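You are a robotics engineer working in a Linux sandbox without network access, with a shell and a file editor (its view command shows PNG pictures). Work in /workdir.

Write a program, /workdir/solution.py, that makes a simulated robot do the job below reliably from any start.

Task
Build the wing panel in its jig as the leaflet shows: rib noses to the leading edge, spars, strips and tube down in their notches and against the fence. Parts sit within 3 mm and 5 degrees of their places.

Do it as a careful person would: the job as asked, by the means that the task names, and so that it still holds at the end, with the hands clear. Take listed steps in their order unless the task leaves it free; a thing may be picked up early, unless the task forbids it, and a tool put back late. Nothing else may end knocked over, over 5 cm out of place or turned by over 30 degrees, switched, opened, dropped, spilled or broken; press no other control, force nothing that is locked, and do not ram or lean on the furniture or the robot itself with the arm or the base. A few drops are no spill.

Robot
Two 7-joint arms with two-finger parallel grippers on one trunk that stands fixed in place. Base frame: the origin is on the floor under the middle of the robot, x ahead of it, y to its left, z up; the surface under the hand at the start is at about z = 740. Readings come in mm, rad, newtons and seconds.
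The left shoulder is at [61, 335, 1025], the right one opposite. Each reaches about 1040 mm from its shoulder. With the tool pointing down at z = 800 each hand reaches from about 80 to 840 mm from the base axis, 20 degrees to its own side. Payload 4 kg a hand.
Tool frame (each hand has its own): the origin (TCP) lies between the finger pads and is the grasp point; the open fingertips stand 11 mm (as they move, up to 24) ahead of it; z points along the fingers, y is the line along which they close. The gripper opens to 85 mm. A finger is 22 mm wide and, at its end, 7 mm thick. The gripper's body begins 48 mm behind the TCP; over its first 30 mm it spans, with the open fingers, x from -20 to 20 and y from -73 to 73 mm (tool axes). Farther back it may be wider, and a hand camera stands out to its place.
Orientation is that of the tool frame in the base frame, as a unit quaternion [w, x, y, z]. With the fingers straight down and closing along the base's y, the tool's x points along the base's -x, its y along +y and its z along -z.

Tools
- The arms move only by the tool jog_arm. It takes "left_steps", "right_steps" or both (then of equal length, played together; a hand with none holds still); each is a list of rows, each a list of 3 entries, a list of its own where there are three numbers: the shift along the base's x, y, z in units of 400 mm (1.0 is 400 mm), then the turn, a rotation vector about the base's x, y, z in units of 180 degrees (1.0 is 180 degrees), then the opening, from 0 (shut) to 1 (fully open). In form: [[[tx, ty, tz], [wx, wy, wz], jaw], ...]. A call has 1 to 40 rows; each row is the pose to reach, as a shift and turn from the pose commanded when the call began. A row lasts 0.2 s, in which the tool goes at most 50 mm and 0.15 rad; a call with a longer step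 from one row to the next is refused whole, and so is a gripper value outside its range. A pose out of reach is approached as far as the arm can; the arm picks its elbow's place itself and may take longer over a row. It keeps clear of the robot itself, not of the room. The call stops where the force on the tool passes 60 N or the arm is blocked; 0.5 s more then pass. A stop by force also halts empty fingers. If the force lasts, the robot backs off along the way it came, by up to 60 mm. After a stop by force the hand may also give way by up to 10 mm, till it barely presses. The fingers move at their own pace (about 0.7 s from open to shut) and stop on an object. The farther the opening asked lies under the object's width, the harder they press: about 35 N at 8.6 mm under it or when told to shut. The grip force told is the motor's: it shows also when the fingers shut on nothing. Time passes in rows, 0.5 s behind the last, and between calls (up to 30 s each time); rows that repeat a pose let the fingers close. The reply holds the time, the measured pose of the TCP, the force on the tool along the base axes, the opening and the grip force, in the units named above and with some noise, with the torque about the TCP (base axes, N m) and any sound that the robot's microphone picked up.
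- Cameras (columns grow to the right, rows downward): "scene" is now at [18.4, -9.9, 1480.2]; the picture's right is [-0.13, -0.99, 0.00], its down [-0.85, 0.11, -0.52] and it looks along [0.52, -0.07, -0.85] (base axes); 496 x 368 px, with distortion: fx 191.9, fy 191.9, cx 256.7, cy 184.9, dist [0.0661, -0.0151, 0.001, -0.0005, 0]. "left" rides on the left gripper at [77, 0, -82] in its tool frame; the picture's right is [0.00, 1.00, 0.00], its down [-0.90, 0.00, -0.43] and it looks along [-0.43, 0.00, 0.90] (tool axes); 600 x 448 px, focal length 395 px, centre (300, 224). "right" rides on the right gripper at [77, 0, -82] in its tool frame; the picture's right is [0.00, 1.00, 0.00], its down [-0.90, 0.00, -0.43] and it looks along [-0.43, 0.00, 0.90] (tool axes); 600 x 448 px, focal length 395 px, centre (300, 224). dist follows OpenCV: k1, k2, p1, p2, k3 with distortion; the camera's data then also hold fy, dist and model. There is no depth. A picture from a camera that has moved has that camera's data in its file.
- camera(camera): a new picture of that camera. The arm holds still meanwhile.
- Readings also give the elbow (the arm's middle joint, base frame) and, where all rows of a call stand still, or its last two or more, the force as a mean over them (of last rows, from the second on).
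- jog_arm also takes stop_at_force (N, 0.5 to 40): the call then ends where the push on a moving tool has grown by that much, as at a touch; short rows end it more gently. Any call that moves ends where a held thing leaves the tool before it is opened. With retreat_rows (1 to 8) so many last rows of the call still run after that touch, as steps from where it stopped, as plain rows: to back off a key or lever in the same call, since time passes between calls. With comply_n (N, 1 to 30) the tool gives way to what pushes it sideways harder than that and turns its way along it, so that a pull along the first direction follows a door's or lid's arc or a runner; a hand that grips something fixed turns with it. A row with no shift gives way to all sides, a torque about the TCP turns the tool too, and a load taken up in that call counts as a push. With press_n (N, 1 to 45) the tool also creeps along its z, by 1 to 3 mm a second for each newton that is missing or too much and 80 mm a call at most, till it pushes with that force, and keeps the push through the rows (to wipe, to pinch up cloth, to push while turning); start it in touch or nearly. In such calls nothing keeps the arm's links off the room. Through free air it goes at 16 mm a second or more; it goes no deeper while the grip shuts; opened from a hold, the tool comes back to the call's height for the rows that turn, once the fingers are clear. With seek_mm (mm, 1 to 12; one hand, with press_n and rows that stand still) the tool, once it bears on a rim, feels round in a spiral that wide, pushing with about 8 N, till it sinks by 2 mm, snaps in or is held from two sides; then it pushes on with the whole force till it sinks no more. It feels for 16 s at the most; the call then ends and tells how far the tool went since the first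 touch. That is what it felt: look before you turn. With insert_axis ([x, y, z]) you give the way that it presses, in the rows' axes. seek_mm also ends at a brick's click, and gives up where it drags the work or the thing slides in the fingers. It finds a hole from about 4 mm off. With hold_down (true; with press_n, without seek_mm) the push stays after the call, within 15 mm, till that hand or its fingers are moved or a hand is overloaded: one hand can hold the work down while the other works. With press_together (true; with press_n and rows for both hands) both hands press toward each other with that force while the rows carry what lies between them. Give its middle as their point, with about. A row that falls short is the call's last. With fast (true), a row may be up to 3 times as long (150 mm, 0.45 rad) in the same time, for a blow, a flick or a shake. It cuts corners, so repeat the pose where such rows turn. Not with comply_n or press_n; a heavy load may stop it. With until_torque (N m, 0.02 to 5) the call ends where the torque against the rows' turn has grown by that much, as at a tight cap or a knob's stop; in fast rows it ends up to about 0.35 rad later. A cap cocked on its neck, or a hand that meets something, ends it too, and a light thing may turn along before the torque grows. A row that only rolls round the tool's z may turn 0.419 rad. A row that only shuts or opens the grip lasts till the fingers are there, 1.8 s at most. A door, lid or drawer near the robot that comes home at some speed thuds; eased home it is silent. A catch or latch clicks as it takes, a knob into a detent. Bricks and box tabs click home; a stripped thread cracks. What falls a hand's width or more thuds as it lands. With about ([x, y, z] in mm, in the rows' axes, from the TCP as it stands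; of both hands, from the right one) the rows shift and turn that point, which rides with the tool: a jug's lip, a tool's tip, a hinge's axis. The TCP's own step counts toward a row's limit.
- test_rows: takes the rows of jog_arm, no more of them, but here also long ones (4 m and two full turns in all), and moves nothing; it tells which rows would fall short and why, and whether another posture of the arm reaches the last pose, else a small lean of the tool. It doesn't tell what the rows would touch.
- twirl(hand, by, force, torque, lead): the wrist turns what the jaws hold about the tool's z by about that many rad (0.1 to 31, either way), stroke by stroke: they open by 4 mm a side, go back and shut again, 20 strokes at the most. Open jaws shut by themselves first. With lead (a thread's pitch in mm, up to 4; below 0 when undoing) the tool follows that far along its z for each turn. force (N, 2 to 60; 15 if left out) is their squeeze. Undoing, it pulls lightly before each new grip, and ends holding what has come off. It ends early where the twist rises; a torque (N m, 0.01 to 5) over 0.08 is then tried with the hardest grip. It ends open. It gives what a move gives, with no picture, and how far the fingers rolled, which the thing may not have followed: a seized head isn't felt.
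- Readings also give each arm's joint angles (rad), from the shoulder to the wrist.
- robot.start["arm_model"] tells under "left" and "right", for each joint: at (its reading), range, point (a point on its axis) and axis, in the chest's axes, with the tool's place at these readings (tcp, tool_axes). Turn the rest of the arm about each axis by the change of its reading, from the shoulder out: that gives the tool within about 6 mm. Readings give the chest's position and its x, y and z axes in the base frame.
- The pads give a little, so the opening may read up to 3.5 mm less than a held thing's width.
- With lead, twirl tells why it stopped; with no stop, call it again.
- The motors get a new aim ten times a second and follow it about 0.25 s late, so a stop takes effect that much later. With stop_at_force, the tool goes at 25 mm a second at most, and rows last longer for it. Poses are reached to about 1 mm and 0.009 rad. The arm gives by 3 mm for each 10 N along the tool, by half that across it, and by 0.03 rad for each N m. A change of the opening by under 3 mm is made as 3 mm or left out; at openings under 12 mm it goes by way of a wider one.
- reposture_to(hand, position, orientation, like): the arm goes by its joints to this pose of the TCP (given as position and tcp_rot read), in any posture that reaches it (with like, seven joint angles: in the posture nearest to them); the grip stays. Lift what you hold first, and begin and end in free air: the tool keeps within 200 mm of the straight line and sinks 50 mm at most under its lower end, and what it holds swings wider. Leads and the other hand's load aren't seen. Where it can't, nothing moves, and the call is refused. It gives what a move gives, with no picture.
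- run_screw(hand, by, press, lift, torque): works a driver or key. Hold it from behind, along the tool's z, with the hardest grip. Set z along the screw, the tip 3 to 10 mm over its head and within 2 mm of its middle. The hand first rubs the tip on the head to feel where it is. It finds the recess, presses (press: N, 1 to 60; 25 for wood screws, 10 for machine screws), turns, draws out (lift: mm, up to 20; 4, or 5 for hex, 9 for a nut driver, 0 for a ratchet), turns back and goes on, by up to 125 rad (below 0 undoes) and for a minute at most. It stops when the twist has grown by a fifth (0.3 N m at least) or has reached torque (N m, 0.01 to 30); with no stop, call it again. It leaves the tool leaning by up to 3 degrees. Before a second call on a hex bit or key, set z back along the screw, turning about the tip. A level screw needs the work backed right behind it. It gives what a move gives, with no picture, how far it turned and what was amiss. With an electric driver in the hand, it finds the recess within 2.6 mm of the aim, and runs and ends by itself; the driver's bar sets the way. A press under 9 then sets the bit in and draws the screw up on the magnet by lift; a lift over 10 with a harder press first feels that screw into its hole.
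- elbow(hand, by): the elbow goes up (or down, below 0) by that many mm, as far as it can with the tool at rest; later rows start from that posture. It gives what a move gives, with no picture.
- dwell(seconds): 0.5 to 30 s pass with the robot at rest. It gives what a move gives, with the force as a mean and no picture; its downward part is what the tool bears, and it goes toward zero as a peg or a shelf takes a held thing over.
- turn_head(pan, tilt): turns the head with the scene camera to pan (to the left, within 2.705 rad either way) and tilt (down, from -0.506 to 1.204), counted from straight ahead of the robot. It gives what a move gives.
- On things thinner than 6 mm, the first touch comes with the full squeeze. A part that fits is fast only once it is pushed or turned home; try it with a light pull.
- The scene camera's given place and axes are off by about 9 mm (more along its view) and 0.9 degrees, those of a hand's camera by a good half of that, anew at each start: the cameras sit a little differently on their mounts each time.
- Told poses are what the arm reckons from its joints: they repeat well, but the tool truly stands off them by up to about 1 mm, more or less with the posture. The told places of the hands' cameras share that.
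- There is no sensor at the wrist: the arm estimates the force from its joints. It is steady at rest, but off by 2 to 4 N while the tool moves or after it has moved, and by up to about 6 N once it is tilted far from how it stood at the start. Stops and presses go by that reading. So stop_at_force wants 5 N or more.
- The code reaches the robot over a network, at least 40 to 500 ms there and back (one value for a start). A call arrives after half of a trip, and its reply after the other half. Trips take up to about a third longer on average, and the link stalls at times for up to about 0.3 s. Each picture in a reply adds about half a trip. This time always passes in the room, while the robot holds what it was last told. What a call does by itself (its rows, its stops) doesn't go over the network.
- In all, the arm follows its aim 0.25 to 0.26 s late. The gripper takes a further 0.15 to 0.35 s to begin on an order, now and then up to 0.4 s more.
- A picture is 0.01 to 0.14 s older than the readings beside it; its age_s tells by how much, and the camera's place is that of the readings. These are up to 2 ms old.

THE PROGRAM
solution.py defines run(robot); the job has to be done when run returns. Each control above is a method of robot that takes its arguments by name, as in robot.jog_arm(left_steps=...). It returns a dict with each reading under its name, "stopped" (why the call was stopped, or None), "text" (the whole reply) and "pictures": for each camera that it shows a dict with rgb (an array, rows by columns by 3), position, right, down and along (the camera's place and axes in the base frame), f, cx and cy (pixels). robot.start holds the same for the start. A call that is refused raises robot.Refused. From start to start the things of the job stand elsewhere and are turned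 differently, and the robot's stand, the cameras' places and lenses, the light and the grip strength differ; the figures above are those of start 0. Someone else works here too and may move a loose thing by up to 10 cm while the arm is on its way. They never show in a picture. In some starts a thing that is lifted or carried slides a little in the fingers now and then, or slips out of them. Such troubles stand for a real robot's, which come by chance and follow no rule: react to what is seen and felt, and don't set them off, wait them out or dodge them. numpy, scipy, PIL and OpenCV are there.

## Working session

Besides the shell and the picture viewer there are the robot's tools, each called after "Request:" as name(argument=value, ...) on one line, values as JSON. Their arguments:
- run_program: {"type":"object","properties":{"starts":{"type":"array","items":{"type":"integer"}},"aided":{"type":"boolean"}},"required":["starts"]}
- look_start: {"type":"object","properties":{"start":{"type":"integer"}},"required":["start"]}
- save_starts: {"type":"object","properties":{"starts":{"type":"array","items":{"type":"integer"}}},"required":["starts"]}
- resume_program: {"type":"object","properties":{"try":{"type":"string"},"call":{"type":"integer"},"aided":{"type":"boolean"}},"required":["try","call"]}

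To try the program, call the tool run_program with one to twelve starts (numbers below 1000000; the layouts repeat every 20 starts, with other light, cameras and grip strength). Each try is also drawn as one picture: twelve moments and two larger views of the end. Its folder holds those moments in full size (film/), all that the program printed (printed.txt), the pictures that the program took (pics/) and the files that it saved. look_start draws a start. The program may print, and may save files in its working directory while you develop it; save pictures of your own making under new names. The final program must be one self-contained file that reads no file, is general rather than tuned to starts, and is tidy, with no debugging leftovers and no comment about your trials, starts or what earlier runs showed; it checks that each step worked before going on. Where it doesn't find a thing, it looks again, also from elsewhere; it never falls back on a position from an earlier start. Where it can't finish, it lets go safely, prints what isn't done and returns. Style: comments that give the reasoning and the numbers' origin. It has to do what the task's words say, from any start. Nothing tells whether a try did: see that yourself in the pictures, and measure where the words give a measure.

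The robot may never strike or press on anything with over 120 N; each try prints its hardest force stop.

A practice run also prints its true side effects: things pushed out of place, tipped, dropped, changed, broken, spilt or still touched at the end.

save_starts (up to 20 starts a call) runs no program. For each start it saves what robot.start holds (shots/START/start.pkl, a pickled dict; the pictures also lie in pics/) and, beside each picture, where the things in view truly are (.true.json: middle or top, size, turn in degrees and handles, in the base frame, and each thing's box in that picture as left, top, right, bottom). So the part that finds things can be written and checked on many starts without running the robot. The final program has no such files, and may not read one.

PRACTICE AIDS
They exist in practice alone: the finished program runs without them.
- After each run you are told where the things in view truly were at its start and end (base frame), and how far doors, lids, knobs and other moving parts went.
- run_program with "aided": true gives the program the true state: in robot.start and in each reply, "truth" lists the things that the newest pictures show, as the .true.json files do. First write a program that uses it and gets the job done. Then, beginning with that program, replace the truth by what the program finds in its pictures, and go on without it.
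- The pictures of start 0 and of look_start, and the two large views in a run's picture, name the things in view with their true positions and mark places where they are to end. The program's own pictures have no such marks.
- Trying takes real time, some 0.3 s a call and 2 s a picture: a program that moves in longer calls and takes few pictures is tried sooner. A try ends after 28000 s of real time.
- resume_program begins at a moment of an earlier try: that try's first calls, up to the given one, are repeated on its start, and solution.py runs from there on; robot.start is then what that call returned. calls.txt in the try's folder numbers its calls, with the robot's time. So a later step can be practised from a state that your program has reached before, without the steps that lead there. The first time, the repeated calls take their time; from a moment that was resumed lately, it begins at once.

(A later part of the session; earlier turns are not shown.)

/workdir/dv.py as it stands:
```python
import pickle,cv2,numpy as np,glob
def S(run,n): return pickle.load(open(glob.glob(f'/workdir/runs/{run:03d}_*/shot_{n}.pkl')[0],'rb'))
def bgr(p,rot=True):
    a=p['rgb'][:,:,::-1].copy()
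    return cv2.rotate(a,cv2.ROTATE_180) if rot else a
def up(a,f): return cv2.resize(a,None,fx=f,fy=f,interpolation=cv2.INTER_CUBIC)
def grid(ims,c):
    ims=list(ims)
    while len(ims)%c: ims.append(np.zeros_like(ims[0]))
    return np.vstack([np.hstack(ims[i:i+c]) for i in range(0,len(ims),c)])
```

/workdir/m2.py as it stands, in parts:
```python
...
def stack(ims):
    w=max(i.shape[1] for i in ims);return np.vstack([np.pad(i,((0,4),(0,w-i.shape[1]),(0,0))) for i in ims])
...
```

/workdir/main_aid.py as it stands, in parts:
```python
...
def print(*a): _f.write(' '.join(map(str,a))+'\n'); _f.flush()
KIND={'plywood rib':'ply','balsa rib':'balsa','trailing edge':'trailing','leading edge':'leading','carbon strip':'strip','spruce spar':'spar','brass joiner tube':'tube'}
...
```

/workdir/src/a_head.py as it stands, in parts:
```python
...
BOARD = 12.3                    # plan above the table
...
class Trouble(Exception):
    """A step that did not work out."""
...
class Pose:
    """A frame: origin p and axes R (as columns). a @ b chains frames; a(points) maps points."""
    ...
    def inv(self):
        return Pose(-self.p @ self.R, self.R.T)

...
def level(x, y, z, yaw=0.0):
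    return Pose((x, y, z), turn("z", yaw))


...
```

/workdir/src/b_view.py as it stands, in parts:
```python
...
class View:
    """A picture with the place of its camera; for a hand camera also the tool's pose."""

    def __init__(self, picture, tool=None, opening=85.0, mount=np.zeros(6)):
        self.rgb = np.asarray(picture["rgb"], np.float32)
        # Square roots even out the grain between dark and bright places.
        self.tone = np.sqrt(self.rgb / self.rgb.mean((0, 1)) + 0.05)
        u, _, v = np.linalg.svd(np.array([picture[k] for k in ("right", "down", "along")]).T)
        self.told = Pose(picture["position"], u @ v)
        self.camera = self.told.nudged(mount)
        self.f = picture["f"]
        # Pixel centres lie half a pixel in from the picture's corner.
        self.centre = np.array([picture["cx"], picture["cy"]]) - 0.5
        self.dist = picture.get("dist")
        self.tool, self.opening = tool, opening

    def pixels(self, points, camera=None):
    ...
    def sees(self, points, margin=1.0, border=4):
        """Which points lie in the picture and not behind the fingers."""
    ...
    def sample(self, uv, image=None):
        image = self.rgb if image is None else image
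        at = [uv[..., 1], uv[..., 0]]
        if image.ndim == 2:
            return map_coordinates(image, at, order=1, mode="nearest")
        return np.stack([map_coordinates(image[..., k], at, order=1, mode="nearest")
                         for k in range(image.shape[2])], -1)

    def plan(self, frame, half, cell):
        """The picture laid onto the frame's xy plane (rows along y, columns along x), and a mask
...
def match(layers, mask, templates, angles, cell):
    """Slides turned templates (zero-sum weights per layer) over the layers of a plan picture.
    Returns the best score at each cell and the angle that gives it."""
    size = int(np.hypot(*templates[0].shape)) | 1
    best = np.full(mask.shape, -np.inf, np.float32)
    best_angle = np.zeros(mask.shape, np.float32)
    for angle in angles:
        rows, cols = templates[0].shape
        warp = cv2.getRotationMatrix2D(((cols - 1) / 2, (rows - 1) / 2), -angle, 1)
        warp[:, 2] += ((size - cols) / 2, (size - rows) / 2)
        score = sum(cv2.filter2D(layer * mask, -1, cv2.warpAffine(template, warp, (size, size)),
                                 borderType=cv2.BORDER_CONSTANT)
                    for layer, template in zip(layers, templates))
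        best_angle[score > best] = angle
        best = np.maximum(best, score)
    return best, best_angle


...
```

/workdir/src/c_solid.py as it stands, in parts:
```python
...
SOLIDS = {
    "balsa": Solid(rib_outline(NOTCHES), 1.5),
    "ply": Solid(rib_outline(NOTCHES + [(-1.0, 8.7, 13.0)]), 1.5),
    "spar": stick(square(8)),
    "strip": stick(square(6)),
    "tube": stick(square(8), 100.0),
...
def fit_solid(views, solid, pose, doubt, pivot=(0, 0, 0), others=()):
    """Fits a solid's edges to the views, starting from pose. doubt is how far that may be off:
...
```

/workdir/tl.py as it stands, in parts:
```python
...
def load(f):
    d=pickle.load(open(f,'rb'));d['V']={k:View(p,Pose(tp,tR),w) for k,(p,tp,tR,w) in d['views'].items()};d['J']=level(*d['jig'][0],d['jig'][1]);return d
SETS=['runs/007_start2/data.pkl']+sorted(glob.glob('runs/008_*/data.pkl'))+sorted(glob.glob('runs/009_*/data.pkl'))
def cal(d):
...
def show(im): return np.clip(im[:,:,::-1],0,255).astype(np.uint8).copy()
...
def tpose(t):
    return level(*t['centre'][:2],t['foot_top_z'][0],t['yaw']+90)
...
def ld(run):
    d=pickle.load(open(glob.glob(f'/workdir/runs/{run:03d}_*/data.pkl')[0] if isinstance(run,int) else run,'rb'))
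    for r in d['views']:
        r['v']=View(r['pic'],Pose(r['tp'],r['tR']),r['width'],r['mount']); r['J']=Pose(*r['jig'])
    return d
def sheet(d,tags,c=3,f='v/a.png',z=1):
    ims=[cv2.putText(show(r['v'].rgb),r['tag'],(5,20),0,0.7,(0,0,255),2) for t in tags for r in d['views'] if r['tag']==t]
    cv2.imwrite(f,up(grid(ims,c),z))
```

```bash
cd /workdir
cat > t6.py <<'EOF'
from tl import *
for f in sorted(glob.glob('runs/01[23]_*/data.pkl')):
    d=ld(f)
    for side in ('left','right'):
        R=[r for r in d['views'] if r['side']==side]
        r=R[4] ; J=r['J']; mount=r['mount']
        pts=J(np.array([(x,y,0) for x in (-35,-20,10) for y in range(-130,140,40)],float))
        W=[]
        for q in R[:6]:
            v=View(q['pic'],Pose(q['tp'],q['tR']),q['width'],mount); s=v.sees(pts)
            if s.sum()>2: W.append(np.median(v.sample(v.pixels(pts[s])),0))
        w=W[0]; v=R[4]['v']
        out=f"{f[9:16]} {side[0]} W{np.round(w).astype(int)} {[int(x[1]) for x in W]}"
        def desc(c): c=c/w; return f"({c[1]:.2f} {np.log(c[0]/c[1]):.2f} {np.log(c[2]/c[1]):.2f})"
        seen=set()
        for vv in (R[4],R[5]):
          v=vv['v']
          for t in vv['truth']:
            k=KIND.get(t['name'])
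            if not k or k in seen or (k in('ply','balsa'))!=(side=='right'): continue
            S=SOLIDS[k]; P,sh=fit_solid([v],S,tpose(t),(3,3,0,0,0,1))
            if sh[0]<0.5: continue
            p=P(np.array([(x,0,26.5) for x in np.linspace(6,20,8)] if k in('ply','balsa') else [(0,y,S.box[1][2]) for y in np.linspace(-.9,.9,19)*S.half]))
            s=v.sees(p)
            if s.sum()>4: seen.add(k); out+=f' {k[:3]}'+desc(np.median(v.sample(v.pixels(p[s])),0))
        v=R[5]['v']; p=J(np.array([(-140,y,-12) for y in range(-150,150,10)],float)); s=v.sees(p)
        out+=' mat'+desc(np.median(v.sample(v.pixels(p[s])),0))
        print(out)
EOF
python3 t6.py
```

```text
start0/ l W[211 209 200] [208, 181, 165, 194, 216, 173] tra(0.97 0.08 -0.19) lea(0.98 0.09 -0.20) str(0.43 -0.02 0.10) spa(0.84 0.19 -0.46) tub(0.39 0.28 -1.10) mat(0.45 -0.44 -0.10)
start0/ r W[201 194 183] [193, 183, 175, 194, 208, 193] ply(0.37 0.27 -0.09) bal(0.80 0.16 -0.28) mat(0.51 -0.42 -0.10)
start15 l W[192 191 181] [191, 179, 158, 183, 189, 169] tra(0.99 0.11 -0.24) lea(1.00 0.11 -0.24) str(0.41 -0.03 0.08) spa(0.86 0.21 -0.49) tub(0.49 0.27 -1.07) mat(0.50 -0.42 -0.13)
start15 r W[196 198 187] [198, 171, 175, 184, 202, 187] ply(0.33 0.27 -0.12) bal(0.72 0.17 -0.27) mat(0.51 -0.44 -0.09)
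start18 l W[213 207 185] [206, 187, 190, 212, 210, 201] tra(1.03 0.08 -0.21) lea(1.04 0.08 -0.23) str(0.44 -0.03 0.09) spa(0.88 0.20 -0.47) tub(0.48 0.24 -1.08) mat(0.52 -0.41 -0.13)
start18 r W[234 227 207] [227, 189, 181, 190, 223, 192] ply(0.34 0.27 -0.13) bal(0.75 0.16 -0.28) mat(0.47 -0.43 -0.10)
start2/ l W[223 207 184] [206, 173, 177, 183, 190, 193] tra(0.94 0.08 -0.21) lea(0.90 0.09 -0.22) str(0.35 0.02 0.06) spa(0.77 0.20 -0.49) tub(0.36 0.26 -1.15) mat(0.50 -0.43 -0.13)
start2/ r W[223 206 183] [205, 182, 179, 187, 228, 189] ply(0.36 0.28 -0.13) bal(0.75 0.16 -0.27) mat(0.52 -0.43 -0.11)
start21 l W[201 209 199] [208, 185, 169, 189, 192, 192] tra(0.94 0.10 -0.22) lea(0.92 0.11 -0.22) str(0.35 -0.00 0.08) spa(0.77 0.22 -0.50) tub(0.43 0.26 -1.11) mat(0.47 -0.41 -0.09)
start21 r W[204 204 189] [203, 185, 191, 204, 220, 208] ply(0.32 0.27 -0.13) bal(0.70 0.17 -0.27) mat(0.53 -0.42 -0.10)
start4/ l W[206 203 191] [203, 157, 157, 164, 193, 204] tra(0.92 0.09 -0.22) lea(0.91 0.09 -0.21) str(0.37 -0.03 0.08) spa(0.76 0.21 -0.50) tub(0.47 0.26 -1.06) mat(0.47 -0.43 -0.10)
start4/ r W[205 209 200] [209, 203, 172, 196, 202, 200] ply(0.30 0.26 -0.13) bal(0.66 0.16 -0.28) mat(0.47 -0.43 -0.10)
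start6/ l W[227 232 227] [231, 192, 203, 214, 206, 226] tra(0.86 0.09 -0.22) lea(0.86 0.09 -0.22) str(0.32 0.01 0.07) spa(0.74 0.20 -0.50) tub(0.45 0.26 -0.98) mat(0.50 -0.42 -0.11)
start6/ r W[254 254 255] [254, 225, 224, 240, 254] ply(0.33 0.23 -0.10) bal(0.73 0.15 -0.27) mat(0.58 -0.43 -0.11)
```

```bash
cd /workdir && cat > t7.py <<'EOF'
from tl import *
ims=[]
for f in ('runs/013_start6/data.pkl','runs/013_start4/data.pkl'):
    d=ld(f)
    for r in d['views'][:12]:
        if r['tag'] in('wide',) or (r['tag']=='front' and r['side']=='right'):
            v=r['v']; ims.append(show(v.rgb))
cv2.imwrite('v/a.png',grid(ims,3))
d=ld('runs/013_start2/data.pkl')
r=[r for r in d['views'] if r['tag']=='end'][1]
q=[r for r in d['views'] if r['tag']=='LE before'][0]
cv2.imwrite('v/b.png',np.hstack([up(show(r['v'].rgb),1.5),up(show(q['v'].rgb)[224:,150:450],3)]))
EOF
python3 t7.py
```

```text
(no output)
```

View /workdir/v/a.png

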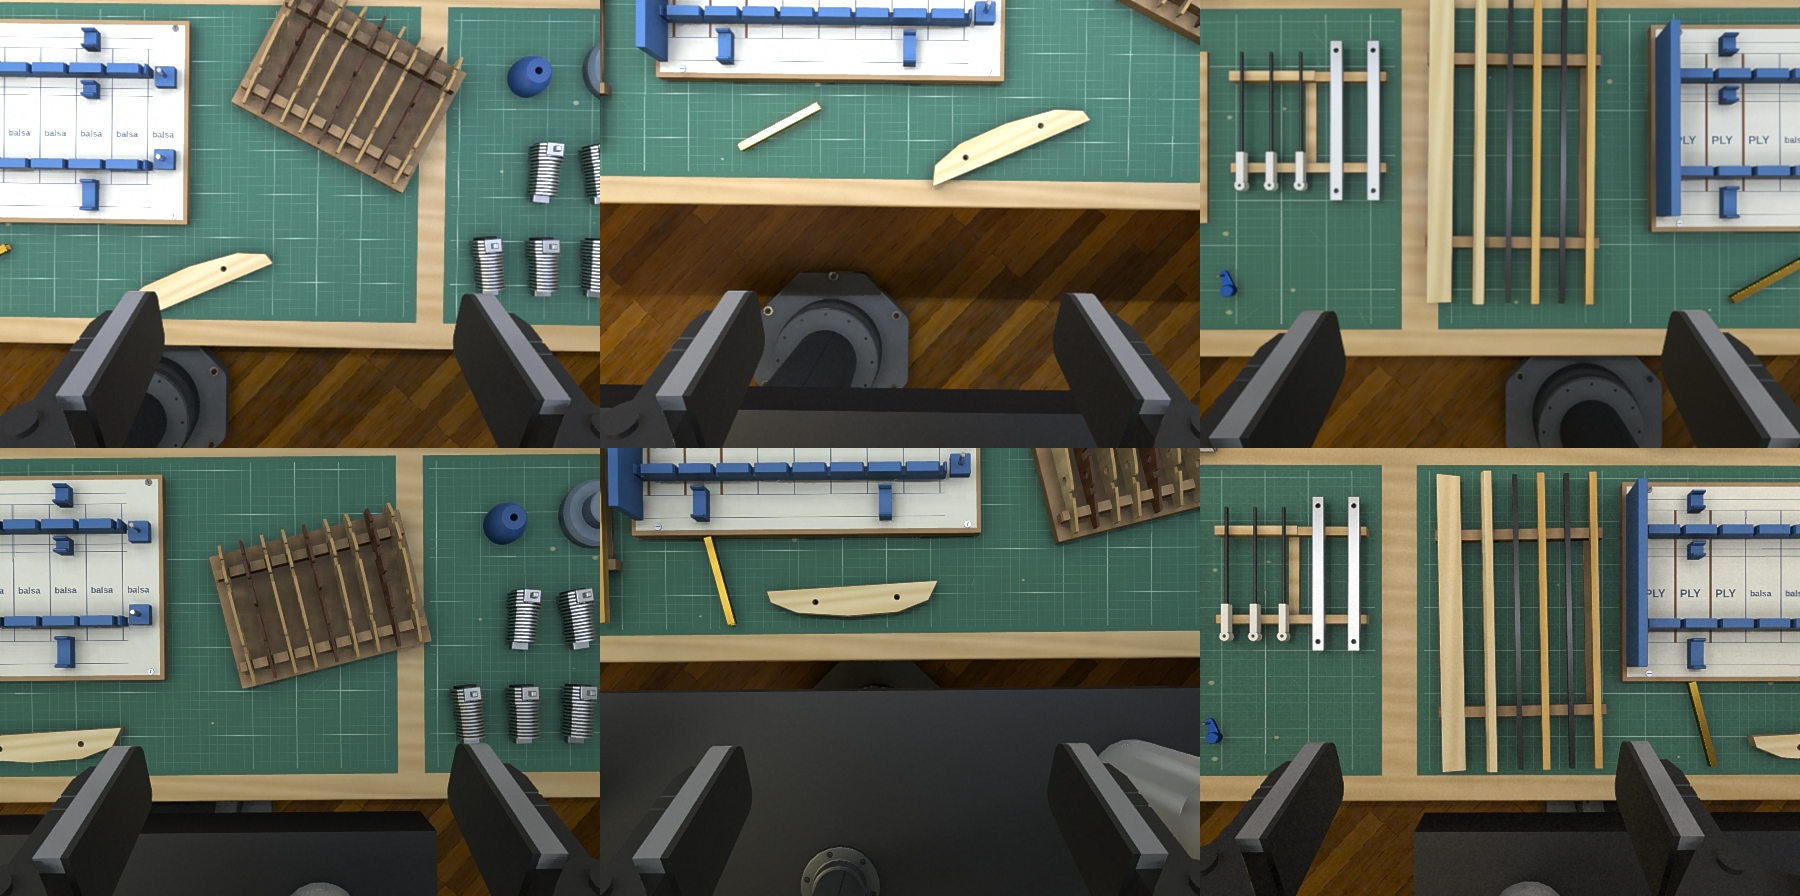

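View /workdir/v/b.png

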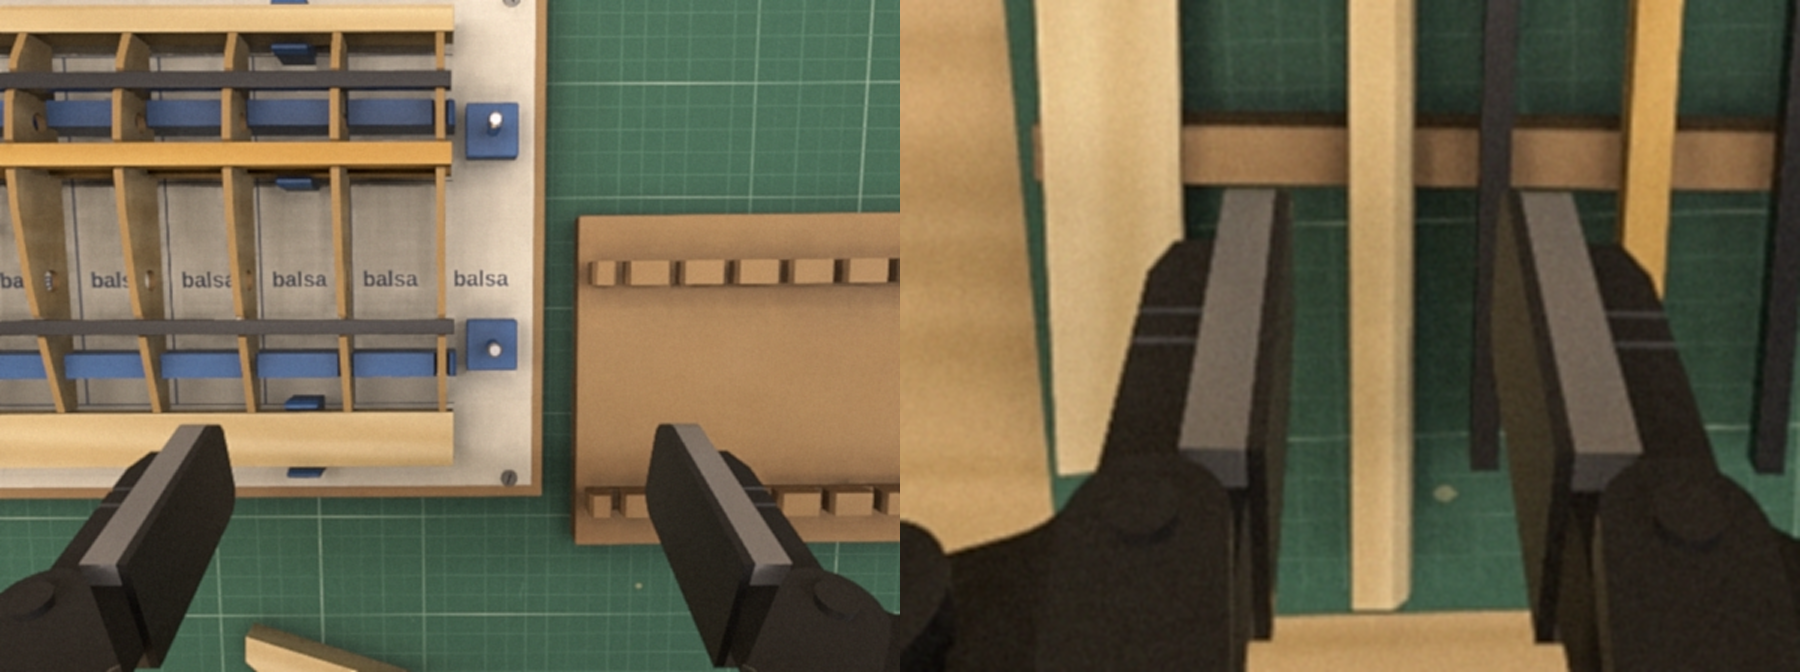

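```bash
cd /workdir && cat > t8.py <<'EOF'
from tl import *
MAT=np.array([0.325,0.5,0.447])
def bal(v,J):
    p=J(np.array([(x,y,-12) for x in (-150,-135) for y in range(-300,300,5)],float)); s=v.sees(p)
    return MAT/np.median(v.sample(v.pixels(p[s])),0)
acc={}
for f in sorted(glob.glob('runs/01[23]_*/data.pkl')):
    d=ld(f)
    G={r['side']:bal(r['v'],r['J']) for r in d['views'] if r['tag']=='front'}
    def add(k,v,p,g):
        s=v.sees(p)
        if s.any():
            l=np.log(v.sample(v.pixels(p[s]))*g+0.03); acc.setdefault(k,[]).append(np.c_[l[:,0]-l[:,1],l[:,2]-l[:,1],np.exp(l[:,1])])
    for r in d['views']:
        v=r['v']; g=G[r['side']]; J=r['J']
        if r['tag']=='front':
            add('wood',v,J(np.array([(-262,y,-12) for y in range(-300,300,5)],float)),g)
            add('mat',v,J(np.array([(-150,y,-12) for y in range(-300,300,5)],float)),g)
        if r['tag']=='wide' or r['tag'].endswith('before'):
          for t in r['truth']:
            k=KIND.get(t['name'])
            if not k or t['tilt'] or (r['tag']!='wide' and k!=r['kind']) or abs(t['centre'][1]-J.p[1])<170 and k!='tube': continue
            S=SOLIDS[k]; P,sh=fit_solid([v],S,tpose(t),(3,3,0,0,0,1))
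            if sh[0]<0.5: continue
            rib=k in('ply','balsa')
            add(k+r['tag'][-4:],v,P(np.array([(x,0,16) for x in np.linspace(-30,45,18)] if rib else [(0,y,S.box[1][2]-1) for y in np.linspace(-.9,.9,19)*S.half])),g)
            if rib and r['tag']=='wide': add('rack',v,P(np.array([(x,11.5,5) for x in np.linspace(-30,35,8)])),g)
            if k=='spar': add('rail',v,P(np.array([(14,y,0) for y in (-100,100)])),g)
for k in sorted(acc):
    a=np.concatenate(acc[k]); print(k.ljust(13),len(a),*[np.percentile(a[:,i],(3,20,50,80,97)) for i in range(3)])
EOF
python3 t8.py
```

```text
balsafore     2159 [0.11 0.14 0.17 0.19 0.2 ] [-0.37 -0.34 -0.31 -0.28 -0.25] [0.37 0.45 0.56 0.71 0.77]
balsawide     754 [0.12 0.14 0.16 0.18 0.21] [-0.38 -0.3  -0.27 -0.26 -0.23] [0.36 0.5  0.65 0.74 0.8 ]
leadingfore   84 [0.07 0.09 0.1  0.11 0.12] [-0.26 -0.24 -0.22 -0.21 -0.18] [0.8  0.89 0.96 1.01 1.1 ]
leadingwide   122 [0.06 0.08 0.09 0.1  0.12] [-0.24 -0.23 -0.21 -0.19 -0.18] [0.89 0.96 1.04 1.09 1.14]
mat           1507 [-0.45 -0.43 -0.41 -0.37  0.14] [-0.24 -0.12 -0.11 -0.09 -0.07] [0.4  0.5  0.53 0.56 0.9 ]
plyfore       774 [0.18 0.24 0.28 0.39 0.42] [-0.43 -0.35 -0.15 -0.1  -0.06] [0.16 0.2  0.28 0.35 0.4 ]
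plywide       378 [0.18 0.23 0.25 0.29 0.38] [-0.3  -0.18 -0.13 -0.1  -0.08] [0.18 0.27 0.32 0.35 0.39]
rack          504 [0.12 0.15 0.16 0.18 0.2 ] [-0.23 -0.21 -0.19 -0.17 -0.14] [0.3  0.34 0.36 0.4  0.6 ]
rail          41 [0.17 0.18 0.19 0.21 0.22] [-0.3  -0.27 -0.25 -0.24 -0.22] [0.46 0.56 0.62 0.67 0.72]
sparfore      260 [0.16 0.18 0.19 0.2  0.21] [-0.52 -0.5  -0.48 -0.45 -0.43] [0.66 0.76 0.84 0.91 0.97]
sparwide      244 [0.16 0.18 0.19 0.21 0.22] [-0.53 -0.5  -0.47 -0.44 -0.41] [0.76 0.81 0.87 0.93 0.99]
stripfore     209 [-0.04 -0.02  0.    0.04  0.06] [-0.12 -0.04  0.05  0.09  0.12] [0.19 0.26 0.4  0.55 0.66]
stripwide     244 [-0.04 -0.03 -0.01  0.    0.04] [-0.01  0.05  0.08  0.1   0.12] [0.27 0.31 0.42 0.56 0.64]
trailingfore  84 [0.06 0.07 0.09 0.11 0.12] [-0.29 -0.26 -0.2  -0.18 -0.15] [0.71 0.82 0.95 1.04 1.14]
trailingwide  123 [0.05 0.07 0.09 0.1  0.12] [-0.25 -0.23 -0.21 -0.18 -0.16] [0.85 0.94 1.03 1.09 1.16]
tubefore      114 [-0.01  0.14  0.21  0.23  0.26] [-1.08 -0.95 -0.91 -0.74 -0.35] [0.57 0.7  0.85 1.05 1.36]
tubewide      111 [0.22 0.24 0.25 0.26 0.29] [-1.16 -1.01 -0.96 -0.92 -0.88] [0.4  0.44 0.49 0.54 0.77]
wood          1509 [0.1  0.4  0.44 0.49 0.59] [-1.47 -1.17 -0.94 -0.69 -0.26] [0.08 0.14 0.18 0.22 0.27]
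```

```bash
cd /workdir && cat > src/d_find.py <<'EOF'


# ---------------------------------------------------------------------------------------------
# Finding parts by colour and shape.
# ---------------------------------------------------------------------------------------------
# Colours as log(red/green), log(blue/green) and log(green), each with its spread, in a light in
# which the cutting mat looks like MAT. Brass mirrors the lamps, hence its wide spread.
MAT = np.array([0.325, 0.5, 0.447])
PALE = (0.08, -0.21, 0.0), (0.05, 0.06, 0.22)
COLOURS = {
    "balsa": ((0.165, -0.31, -0.5), (0.05, 0.06, 0.35)),
    "ply": ((0.31, -0.2, -1.27), (0.07, 0.15, 0.35)),
    "spar": ((0.19, -0.47, -0.17), (0.06, 0.08, 0.28)),
    "strip": ((0.0, 0.04, -0.97), (0.07, 0.09, 0.47)),
    "tube": ((0.16, -0.72, -0.25), (0.15, 0.38, 0.65)),
    "leading": PALE, "trailing": PALE, "tip": PALE,
}


def white_balance(views):
    """The gains that make the mat, the only green thing about, look like MAT."""
    rgb = np.concatenate([view.rgb[::4, ::4].reshape(-1, 3) for view in views])
    green = (rgb[:, 1] > 1.25 * rgb[:, 0]) & (rgb[:, 1] > 0.95 * rgb[:, 2]) & (rgb[:, 1] > 40)
    if green.sum() < 500:
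        raise Trouble("the cutting mat was not seen")
    return (MAT / np.median(rgb[green], 0)).astype(np.float32)


def likeness(view, rgb, kind):
    """How well colours from a view suit a kind of part, from 0 to 1."""
    red, green, blue = np.moveaxis(np.log(rgb * view.gains + 0.03), -1, 0)
    middle, spread = COLOURS[kind]
    off = (np.stack([red - green, blue - green, green], -1) - middle) / spread
    return np.exp(-0.5 * (off ** 2).sum(-1)).astype(np.float32)


def footprint(solid, cell):
    """The solid seen from above: its face, a band along its sides and a cap beyond its ends."""
    low, high = solid.box
    half = (np.maximum(-low, high)[:2] + 16) / cell
    xs, ys = (np.arange(-int(h), int(h) + 1) * cell for h in half)
    corners = solid.frame(np.insert(np.tile(solid.outline, (2, 1)), 1, np.repeat(
        (-solid.half, solid.half), len(solid.outline)), axis=1))
    hull = cv2.convexHull(corners[:, :2].astype(np.float32))
    depth = np.array([[cv2.pointPolygonTest(hull, (x, y), True) for x in xs] for y in ys])
    long_axis = int(np.argmax(high - low))
    along = np.meshgrid(xs, ys)[long_axis]
    beyond = (along < low[long_axis]) | (along > high[long_axis])
    face = np.clip(depth / cell + 0.5, 0, 1)
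    # Seen aslant, a tall part's side face widens it, so the band starts farther out.
    gap = 2 + 0.2 * high[2]
    sides = ~beyond & (depth < -gap) & (depth > -gap - 5)
    across = np.abs(np.meshgrid(xs, ys)[1 - long_axis] - (low + high)[1 - long_axis] / 2)
    ends = beyond & (depth < -2.5) & (depth > -12) & (across < max(cell, min(high - low) / 2))
    return [(m / m.sum()).astype(np.float32) for m in (face, sides, ends)]


def spot(view, kind, frame, half, angles, cell=2.0, count=1, solid=None):
    """Rough poses of parts of a kind that stand on the frame's xy plane, as (score, pose), best
    first. half bounds where their middle may be; angles are the turns to try."""
    solid = solid or SOLIDS[kind]
    face, sides, ends = footprint(solid, cell)
    turns = np.radians(angles)
    size = np.array(face.shape[::-1]) * cell / 2
    margin = np.max(np.abs(np.outer(np.cos(turns), size)) + np.abs(np.outer(np.sin(turns), size[::-1])), 0)
    height = solid.box[1][2] * (0.6 if solid.box[1][2] > 20 else 0.9)
    image, mask = view.plan(frame @ Pose((0, 0, height)), half + margin, cell)
    like = likeness(view, image, kind)
    # Bare mat under the face counts against it; places out of view count for nothing.
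    score, angle = match([like - 0.25, like], mask, [face, -0.6 * sides - 0.3 * ends], angles, cell)
    xs, ys = np.meshgrid(*[(np.arange(n) - n // 2) * cell for n in mask.shape[::-1]])
    score[(np.abs(xs) > half[0]) | (np.abs(ys) > half[1])] = -1
    found = []
    for _ in range(count):
        best = np.unravel_index(score.argmax(), score.shape)
        local = level(xs[best], ys[best], 0, angle[best])
        found.append((float(score[best]), frame @ local))
        inside = local.inv(np.stack([xs, ys, 0 * xs], -1))[..., :2]
        score[(np.abs(inside) < np.maximum(size - 10, 8)).all(-1)] = -1
    return found
EOF
python3 - <<'EOF'
s=open('/workdir/src/b_view.py').read()
s=s.replace("opening=85.0, mount=np.zeros(6)):","opening=85.0, mount=np.zeros(6), gains=None):").replace("self.tool, self.opening = tool, opening","self.tool, self.opening, self.gains = tool, opening, gains")
# quicker matching: rectangular kernels
a=s.index("    size = int(np.hypot(*templates[0].shape)) | 1")
b=s.index("        best_angle[score > best]")
s=s[:a]+'''    best = np.full(mask.shape, -np.inf, np.float32)
    best_angle = np.zeros(mask.shape, np.float32)
    size = np.array(templates[0].shape[::-1])
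    for angle in angles:
        warp = cv2.getRotationMatrix2D(((size - 1) / 2).tolist(), -float(angle), 1)
        turned = (np.abs(warp[:, :2]) @ size).astype(int) | 1
        warp[:, 2] += (turned - size) / 2
        score = sum(cv2.filter2D(layer * mask, -1, cv2.warpAffine(template, warp, turned.tolist()),
                                 borderType=cv2.BORDER_CONSTANT)
                    for layer, template in zip(layers, templates))
'''+s[b:]
open('/workdir/src/b_view.py','w').write(s)
s=open('/workdir/tl.py').read()
s=s.replace("""r['J']=Pose(*r['jig'])
""","""r['J']=Pose(*r['jig'])
    for h in ('left','right'):
        g=white_balance([r['v'] for r in d['views'] if r['side']==h and r['tag']=='cal'])
        for r in d['views']:
            if r['side']==h: r['v'].gains=g
""")
open('/workdir/tl.py','w').write(s)
EOF
cat > t9.py <<'EOF'
from tl import *
for f in sorted(glob.glob('runs/01[23]_*/data.pkl')):
    d=ld(f)
    for r in d['views'][:12]:
        v=r['v'];J=r['J'];tab=J.p[2]-BOARD; out=''
        jobs=[]
        if r['tag']=='wide' and r['side']=='right': jobs=[(k,(0,-370),16,(170,190),np.arange(-45,46,2),n+1) for k,n in(('ply',3),('balsa',6))]
        if r['tag']=='wide' and r['side']=='left': jobs=[(k,(0,330),12,(150,150),np.arange(60,121,1),n+1) for k,n in(('spar',2),('strip',2),('leading',1),('trailing',1))]
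        if r['tag']=='front': jobs=[('tube',(-200,0),0,(100,300),np.arange(0,180,3),2),('tip',(-200,0),0,(100,300),np.arange(0,360,3),2)]
        for k,c,z,half,ang,n in jobs:
            t0=time.process_time()
            F=spot(v,k,level(*(J.p[:2]+c),tab+z),half,ang,2.0,n)
            out+=f' |{k[:4]}'
            for sc,P in F:
                T=[tpose(t) for t in r['truth'] if KIND.get(t['name'])==k]
                e=min([np.r_[Q.gap(P)[:2],(P.yaw-Q.yaw+90)%180-90] for Q in T],key=lambda e:np.hypot(*e[:2]),default=np.zeros(3))
                ok=np.abs(e[:2]).min()<3 and np.abs(e).max()<40
                out+=f" {sc:.2f}"+("x" if not ok else "" if np.abs(e).max()<3 else str(np.round(e).astype(int)))
        if jobs: print(f[9:16],r['side'][0],out,round(time.process_time()-t0,1))
EOF
python3 t9.py
```

```text
start0/ r  |ply 0.39[-5  1  0] 0.32[-3 -3  0] 0.07[-6 -2  0] 0.04x |bals 0.30[-7 -1  0] 0.29[-5  0  0] 0.28[-8 -1  2] 0.27[-6 -1  0] 0.21 0.20[-5  0  0] 0.04x 0.6
start0/ r  |tube 0.18 0.03x |tip 0.48 0.01 1.9
start0/ l  |spar 0.29 0.28 -0.01x |stri 0.24 0.22 -0.03x |lead 0.28 0.22x |trai 0.37 0.05[-36   0   0] 1.0
start0/ l  |tube 0.19[3 0 1] 0.04x |tip 0.39 0.10 2.3
start15 r  |ply 0.40 0.24 0.15[-1 -3  1] 0.01x |bals 0.41[-4 -2 -1] 0.39[-6 -2 -1] 0.36[-7  0 -1] 0.30 0.29[-6  0  1] 0.27[-8 -1  1] 0.09x 0.5
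start15 r  |tube 0.37 0.08x |tip 0.46 0.00 1.8
start15 l  |spar 0.38 0.36 0.09x |stri 0.19 0.19[-1  4  0] -0.03x |lead 0.32 0.27x |trai 0.43[-1  4  0] 0.07x 0.9
start15 l  |tube 0.32 0.08x |tip 0.48 0.06 1.9
start18 r  |ply 0.40[-5  2 -1] 0.30[-5 -2  1] 0.04x 0.02x |bals 0.38 0.36[-6  2 -1] 0.26[-6  1 -1] 0.26[-7  1 -1] 0.24[-6  0 -1] 0.19[-5  1 -1] 0.04x 0.6
start18 r  |tube 0.18x 0.08 |tip 0.45 0.01 2.1
start18 l  |spar 0.28[0 7 0] 0.27 0.02x |stri 0.18[-1  4  0] 0.17 -0.03x |lead 0.32[-1  5  0] 0.28[39  1  1] |trai 0.36 0.07x 1.0
start18 l  |tube 0.21x 0.05 |tip 0.03 0.02 1.9
start2/ r  |ply 0.36x 0.28[-5  1  1] 0.08[-8 -2  1] -0.03x |bals 0.43 0.40[-4  0  1] 0.37 0.33 0.31[-4 -1  1] 0.28 0.08x 0.6
start2/ r  |tube 0.21 0.05x |tip 0.52 0.11 1.8
start2/ l  |spar 0.40 0.39 0.03x |stri 0.28[ 0 -4 -1] 0.27[ 0 -5 -1] 0.00x |lead 0.38x 0.36[-2  3  0] |trai 0.52 0.07x 1.1
start2/ l  |tube 0.32x 0.30x |tip 0.44 0.10 1.9
start21 r  |ply 0.37 0.28 0.05[-7  2  1] -0.00x |bals 0.41 0.37[ 3  0 -1] 0.35 0.35 0.30 0.28 0.01x 0.6
start21 r  |tube 0.35 0.08x |tip 0.50 0.02 1.9
start21 l  |spar 0.34 0.32 0.07x |stri 0.26 0.24 0.04x |lead 0.29 0.17x |trai 0.32 0.05x 1.0
start21 l  |tube 0.20x 0.17x |tip 0.36 0.00 1.7
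start4/ r  |ply 0.35[-4  2 -1] 0.28[-4  1 -1] 0.22[-5 -1 -1] -0.01x |bals 0.31 0.29[-3  0 -1] 0.25[-4 -1 -1] 0.22[-4  1  1] 0.21 0.17 0.01x 0.6
start4/ r  |tube 0.52 0.27x |tip 0.42 0.00 1.8
start4/ l  |spar 0.38 0.34[ 0 -3  0] 0.08x |stri 0.27 0.26 0.08x |lead 0.23[0 4 0] 0.14x |trai 0.30 0.04x 1.0
start4/ l  |tube 0.30x 0.27x |tip 0.39 0.00 1.9
start6/ r  |ply 0.31x 0.21[-4  1  0] 0.10x 0.07x |bals 0.32[-6 -1  0] 0.30[-4 -1  0] 0.25[-6  1  2] 0.24 0.21 0.21[-4  0  0] 0.10x 0.8
start6/ r  |tube 0.01x 0.01x |tip 0.23 0.06 2.1
start6/ l  |spar 0.41 0.39 0.13x |stri 0.27[-1 -3  0] 0.26[-1 -4  0] 0.08x |lead 0.41 0.32x |trai 0.51 0.13x 1.3
start6/ l  |tube 0.32x 0.05x |tip 0.29 0.10 2.6
```

```bash
cd /workdir && python3 - <<'EOF'
s=open('src/d_find.py').read()
a=s.index("def white_balance"); b=s.index("def likeness")
s=s[:a]+'''def white_balance(rgb, earlier):
    """The gains that make the mat, the only green thing about, look like MAT; the earlier ones
    if the picture shows too little of it."""
    rgb = rgb[::4, ::4].reshape(-1, 3)
    green = (rgb[:, 1] > 1.25 * rgb[:, 0]) & (rgb[:, 1] > 0.95 * rgb[:, 2]) & (rgb[:, 1] > 40)
    return MAT / np.percentile(rgb[green], 60, axis=0) if green.mean() > 0.05 else earlier


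'''+s[b:]
open('src/d_find.py','w').write(s)
s=open('tl.py').read()
a=s.index("    for h in ('left','right'):\n        g=white"); b=s.index("    return d\ndef sheet")
s=s[:a]+"""    G={}
    for r in d['views']: r['v'].gains=G[r['side']]=white_balance(r['v'].rgb,G.get(r['side']))
"""+s[b:]
open('tl.py','w').write(s)
s=open('t9.py').read()
s=s.replace("for t in r['truth'] if","for q in d['views'][:12] for t in q['truth'] if").replace("np.abs(e).max()<3","np.abs(e).max()<9")
open('t9.py','w').write(s)
EOF
python3 t9.py; cat > t10.py <<'EOF'
from tl import *
ims=[]
for f,i,k in (('start6',4,'ply'),('start18',4,'ply'),('start6',5,'tube'),('start18',5,'tube'),('start2',11,'tube'),('start18',11,'tip')):
    r=ld(f'runs/013_{f}/data.pkl')['views'][i]; v=r['v']; print(v.gains*255)
    ims+=[np.vstack([show(v.rgb)[:260],np.repeat((255*likeness(v,v.rgb,k)).astype(np.uint8)[:260,:,None],3,2)])]
cv2.imwrite('v/a.png',grid(ims,3))
EOF
python3 t10.py
```

```text
start0/ r  |ply 0.38 0.28 0.11 0.03x |bals 0.28 0.27 0.26 0.25 0.20 0.19 0.09x 0.8
start0/ r  |tube 0.18 0.02x |tip 0.45 0.00 2.7
start0/ l  |spar 0.28 0.26 -0.01x |stri 0.26 0.26 -0.02x |lead 0.32x 0.27 |trai 0.41 0.05x 1.4
start0/ l  |tube 0.20 0.04x |tip 0.36 0.09 2.5
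start15 r  |ply 0.36 0.30 0.21 0.01x |bals 0.37 0.34 0.32 0.28 0.27 0.25 0.15x 0.7
start15 r  |tube 0.42 0.07x |tip 0.34 0.00 2.1
start15 l  |spar 0.31 0.23 0.03x |stri 0.12 0.12 -0.06x |lead 0.37x 0.33 |trai 0.44 0.06x 1.0
start15 l  |tube 0.33 0.09x |tip 0.35 0.01 2.1
start18 r  |ply 0.38 0.27 0.03 0.03x |bals 0.44[-11   2   1] 0.43 0.41 0.36 0.35 0.31 0.11x 0.8
start18 r  |tube 0.19x 0.09 |tip 0.47 0.01 2.5
start18 l  |spar 0.24[-1  9  0] 0.20 0.00x |stri 0.18 0.16 -0.03x |lead 0.29[39  1  0] 0.26 |trai 0.34 0.05x 1.5
start18 l  |tube 0.20x 0.08 |tip 0.02 0.01 2.6
start2/ r  |ply 0.33 0.32 0.10 -0.03x |bals 0.44 0.44 0.38 0.38 0.33 0.31 0.03x 0.8
start2/ r  |tube 0.24 0.06x |tip 0.46 0.05 2.6
start2/ l  |spar 0.36 0.34 0.02x |stri 0.25 0.23 -0.01x |lead 0.36x 0.29 |trai 0.47 0.05x 1.4
start2/ l  |tube 0.33x 0.30x |tip 0.40 0.08 2.5
start21 r  |ply 0.34 0.28 0.13 -0.01x |bals 0.39 0.36 0.35 0.34 0.29 0.27 0.11x 0.9
start21 r  |tube 0.36 0.08x |tip 0.49 0.02 2.6
start21 l  |spar 0.38 0.37 0.09x |stri 0.25 0.24 0.04x |lead 0.38 0.32x |trai 0.50 0.11x 1.4
start21 l  |tube 0.21x 0.18x |tip 0.47 0.00 2.5
start4/ r  |ply 0.35 0.28 0.23 -0.00x |bals 0.37 0.37 0.30 0.30 0.29 0.26 0.05x 0.8
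start4/ r  |tube 0.53 0.27x |tip 0.48 0.00 2.5
start4/ l  |spar 0.37 0.37 0.10x |stri 0.24 0.24 0.06x |lead 0.34 0.33x |trai 0.47 0.12x 1.3
start4/ l  |tube 0.32x 0.30x |tip 0.49 0.02 2.2
start6/ r  |ply 0.28 0.22 0.08x 0.08 |bals 0.39 0.37 0.34 0.32 0.30 0.29 0.12x 0.5
start6/ r  |tube 0.01x 0.01x |tip 0.21 0.00 2.3
start6/ l  |spar 0.37 0.35 0.12x |stri 0.26 0.24 0.08x |lead 0.40 0.29x |trai 0.47 0.13x 1.2
start6/ l  |tube 0.32x 0.05x |tip 0.30 0.11 2.2
[1.   0.97 0.96]
[1.04 1.07 1.16]
[0.92 0.9  0.89]
[1.17 1.2  1.33]
[1.22 1.31 1.49]
[1.22 1.25 1.44]
```

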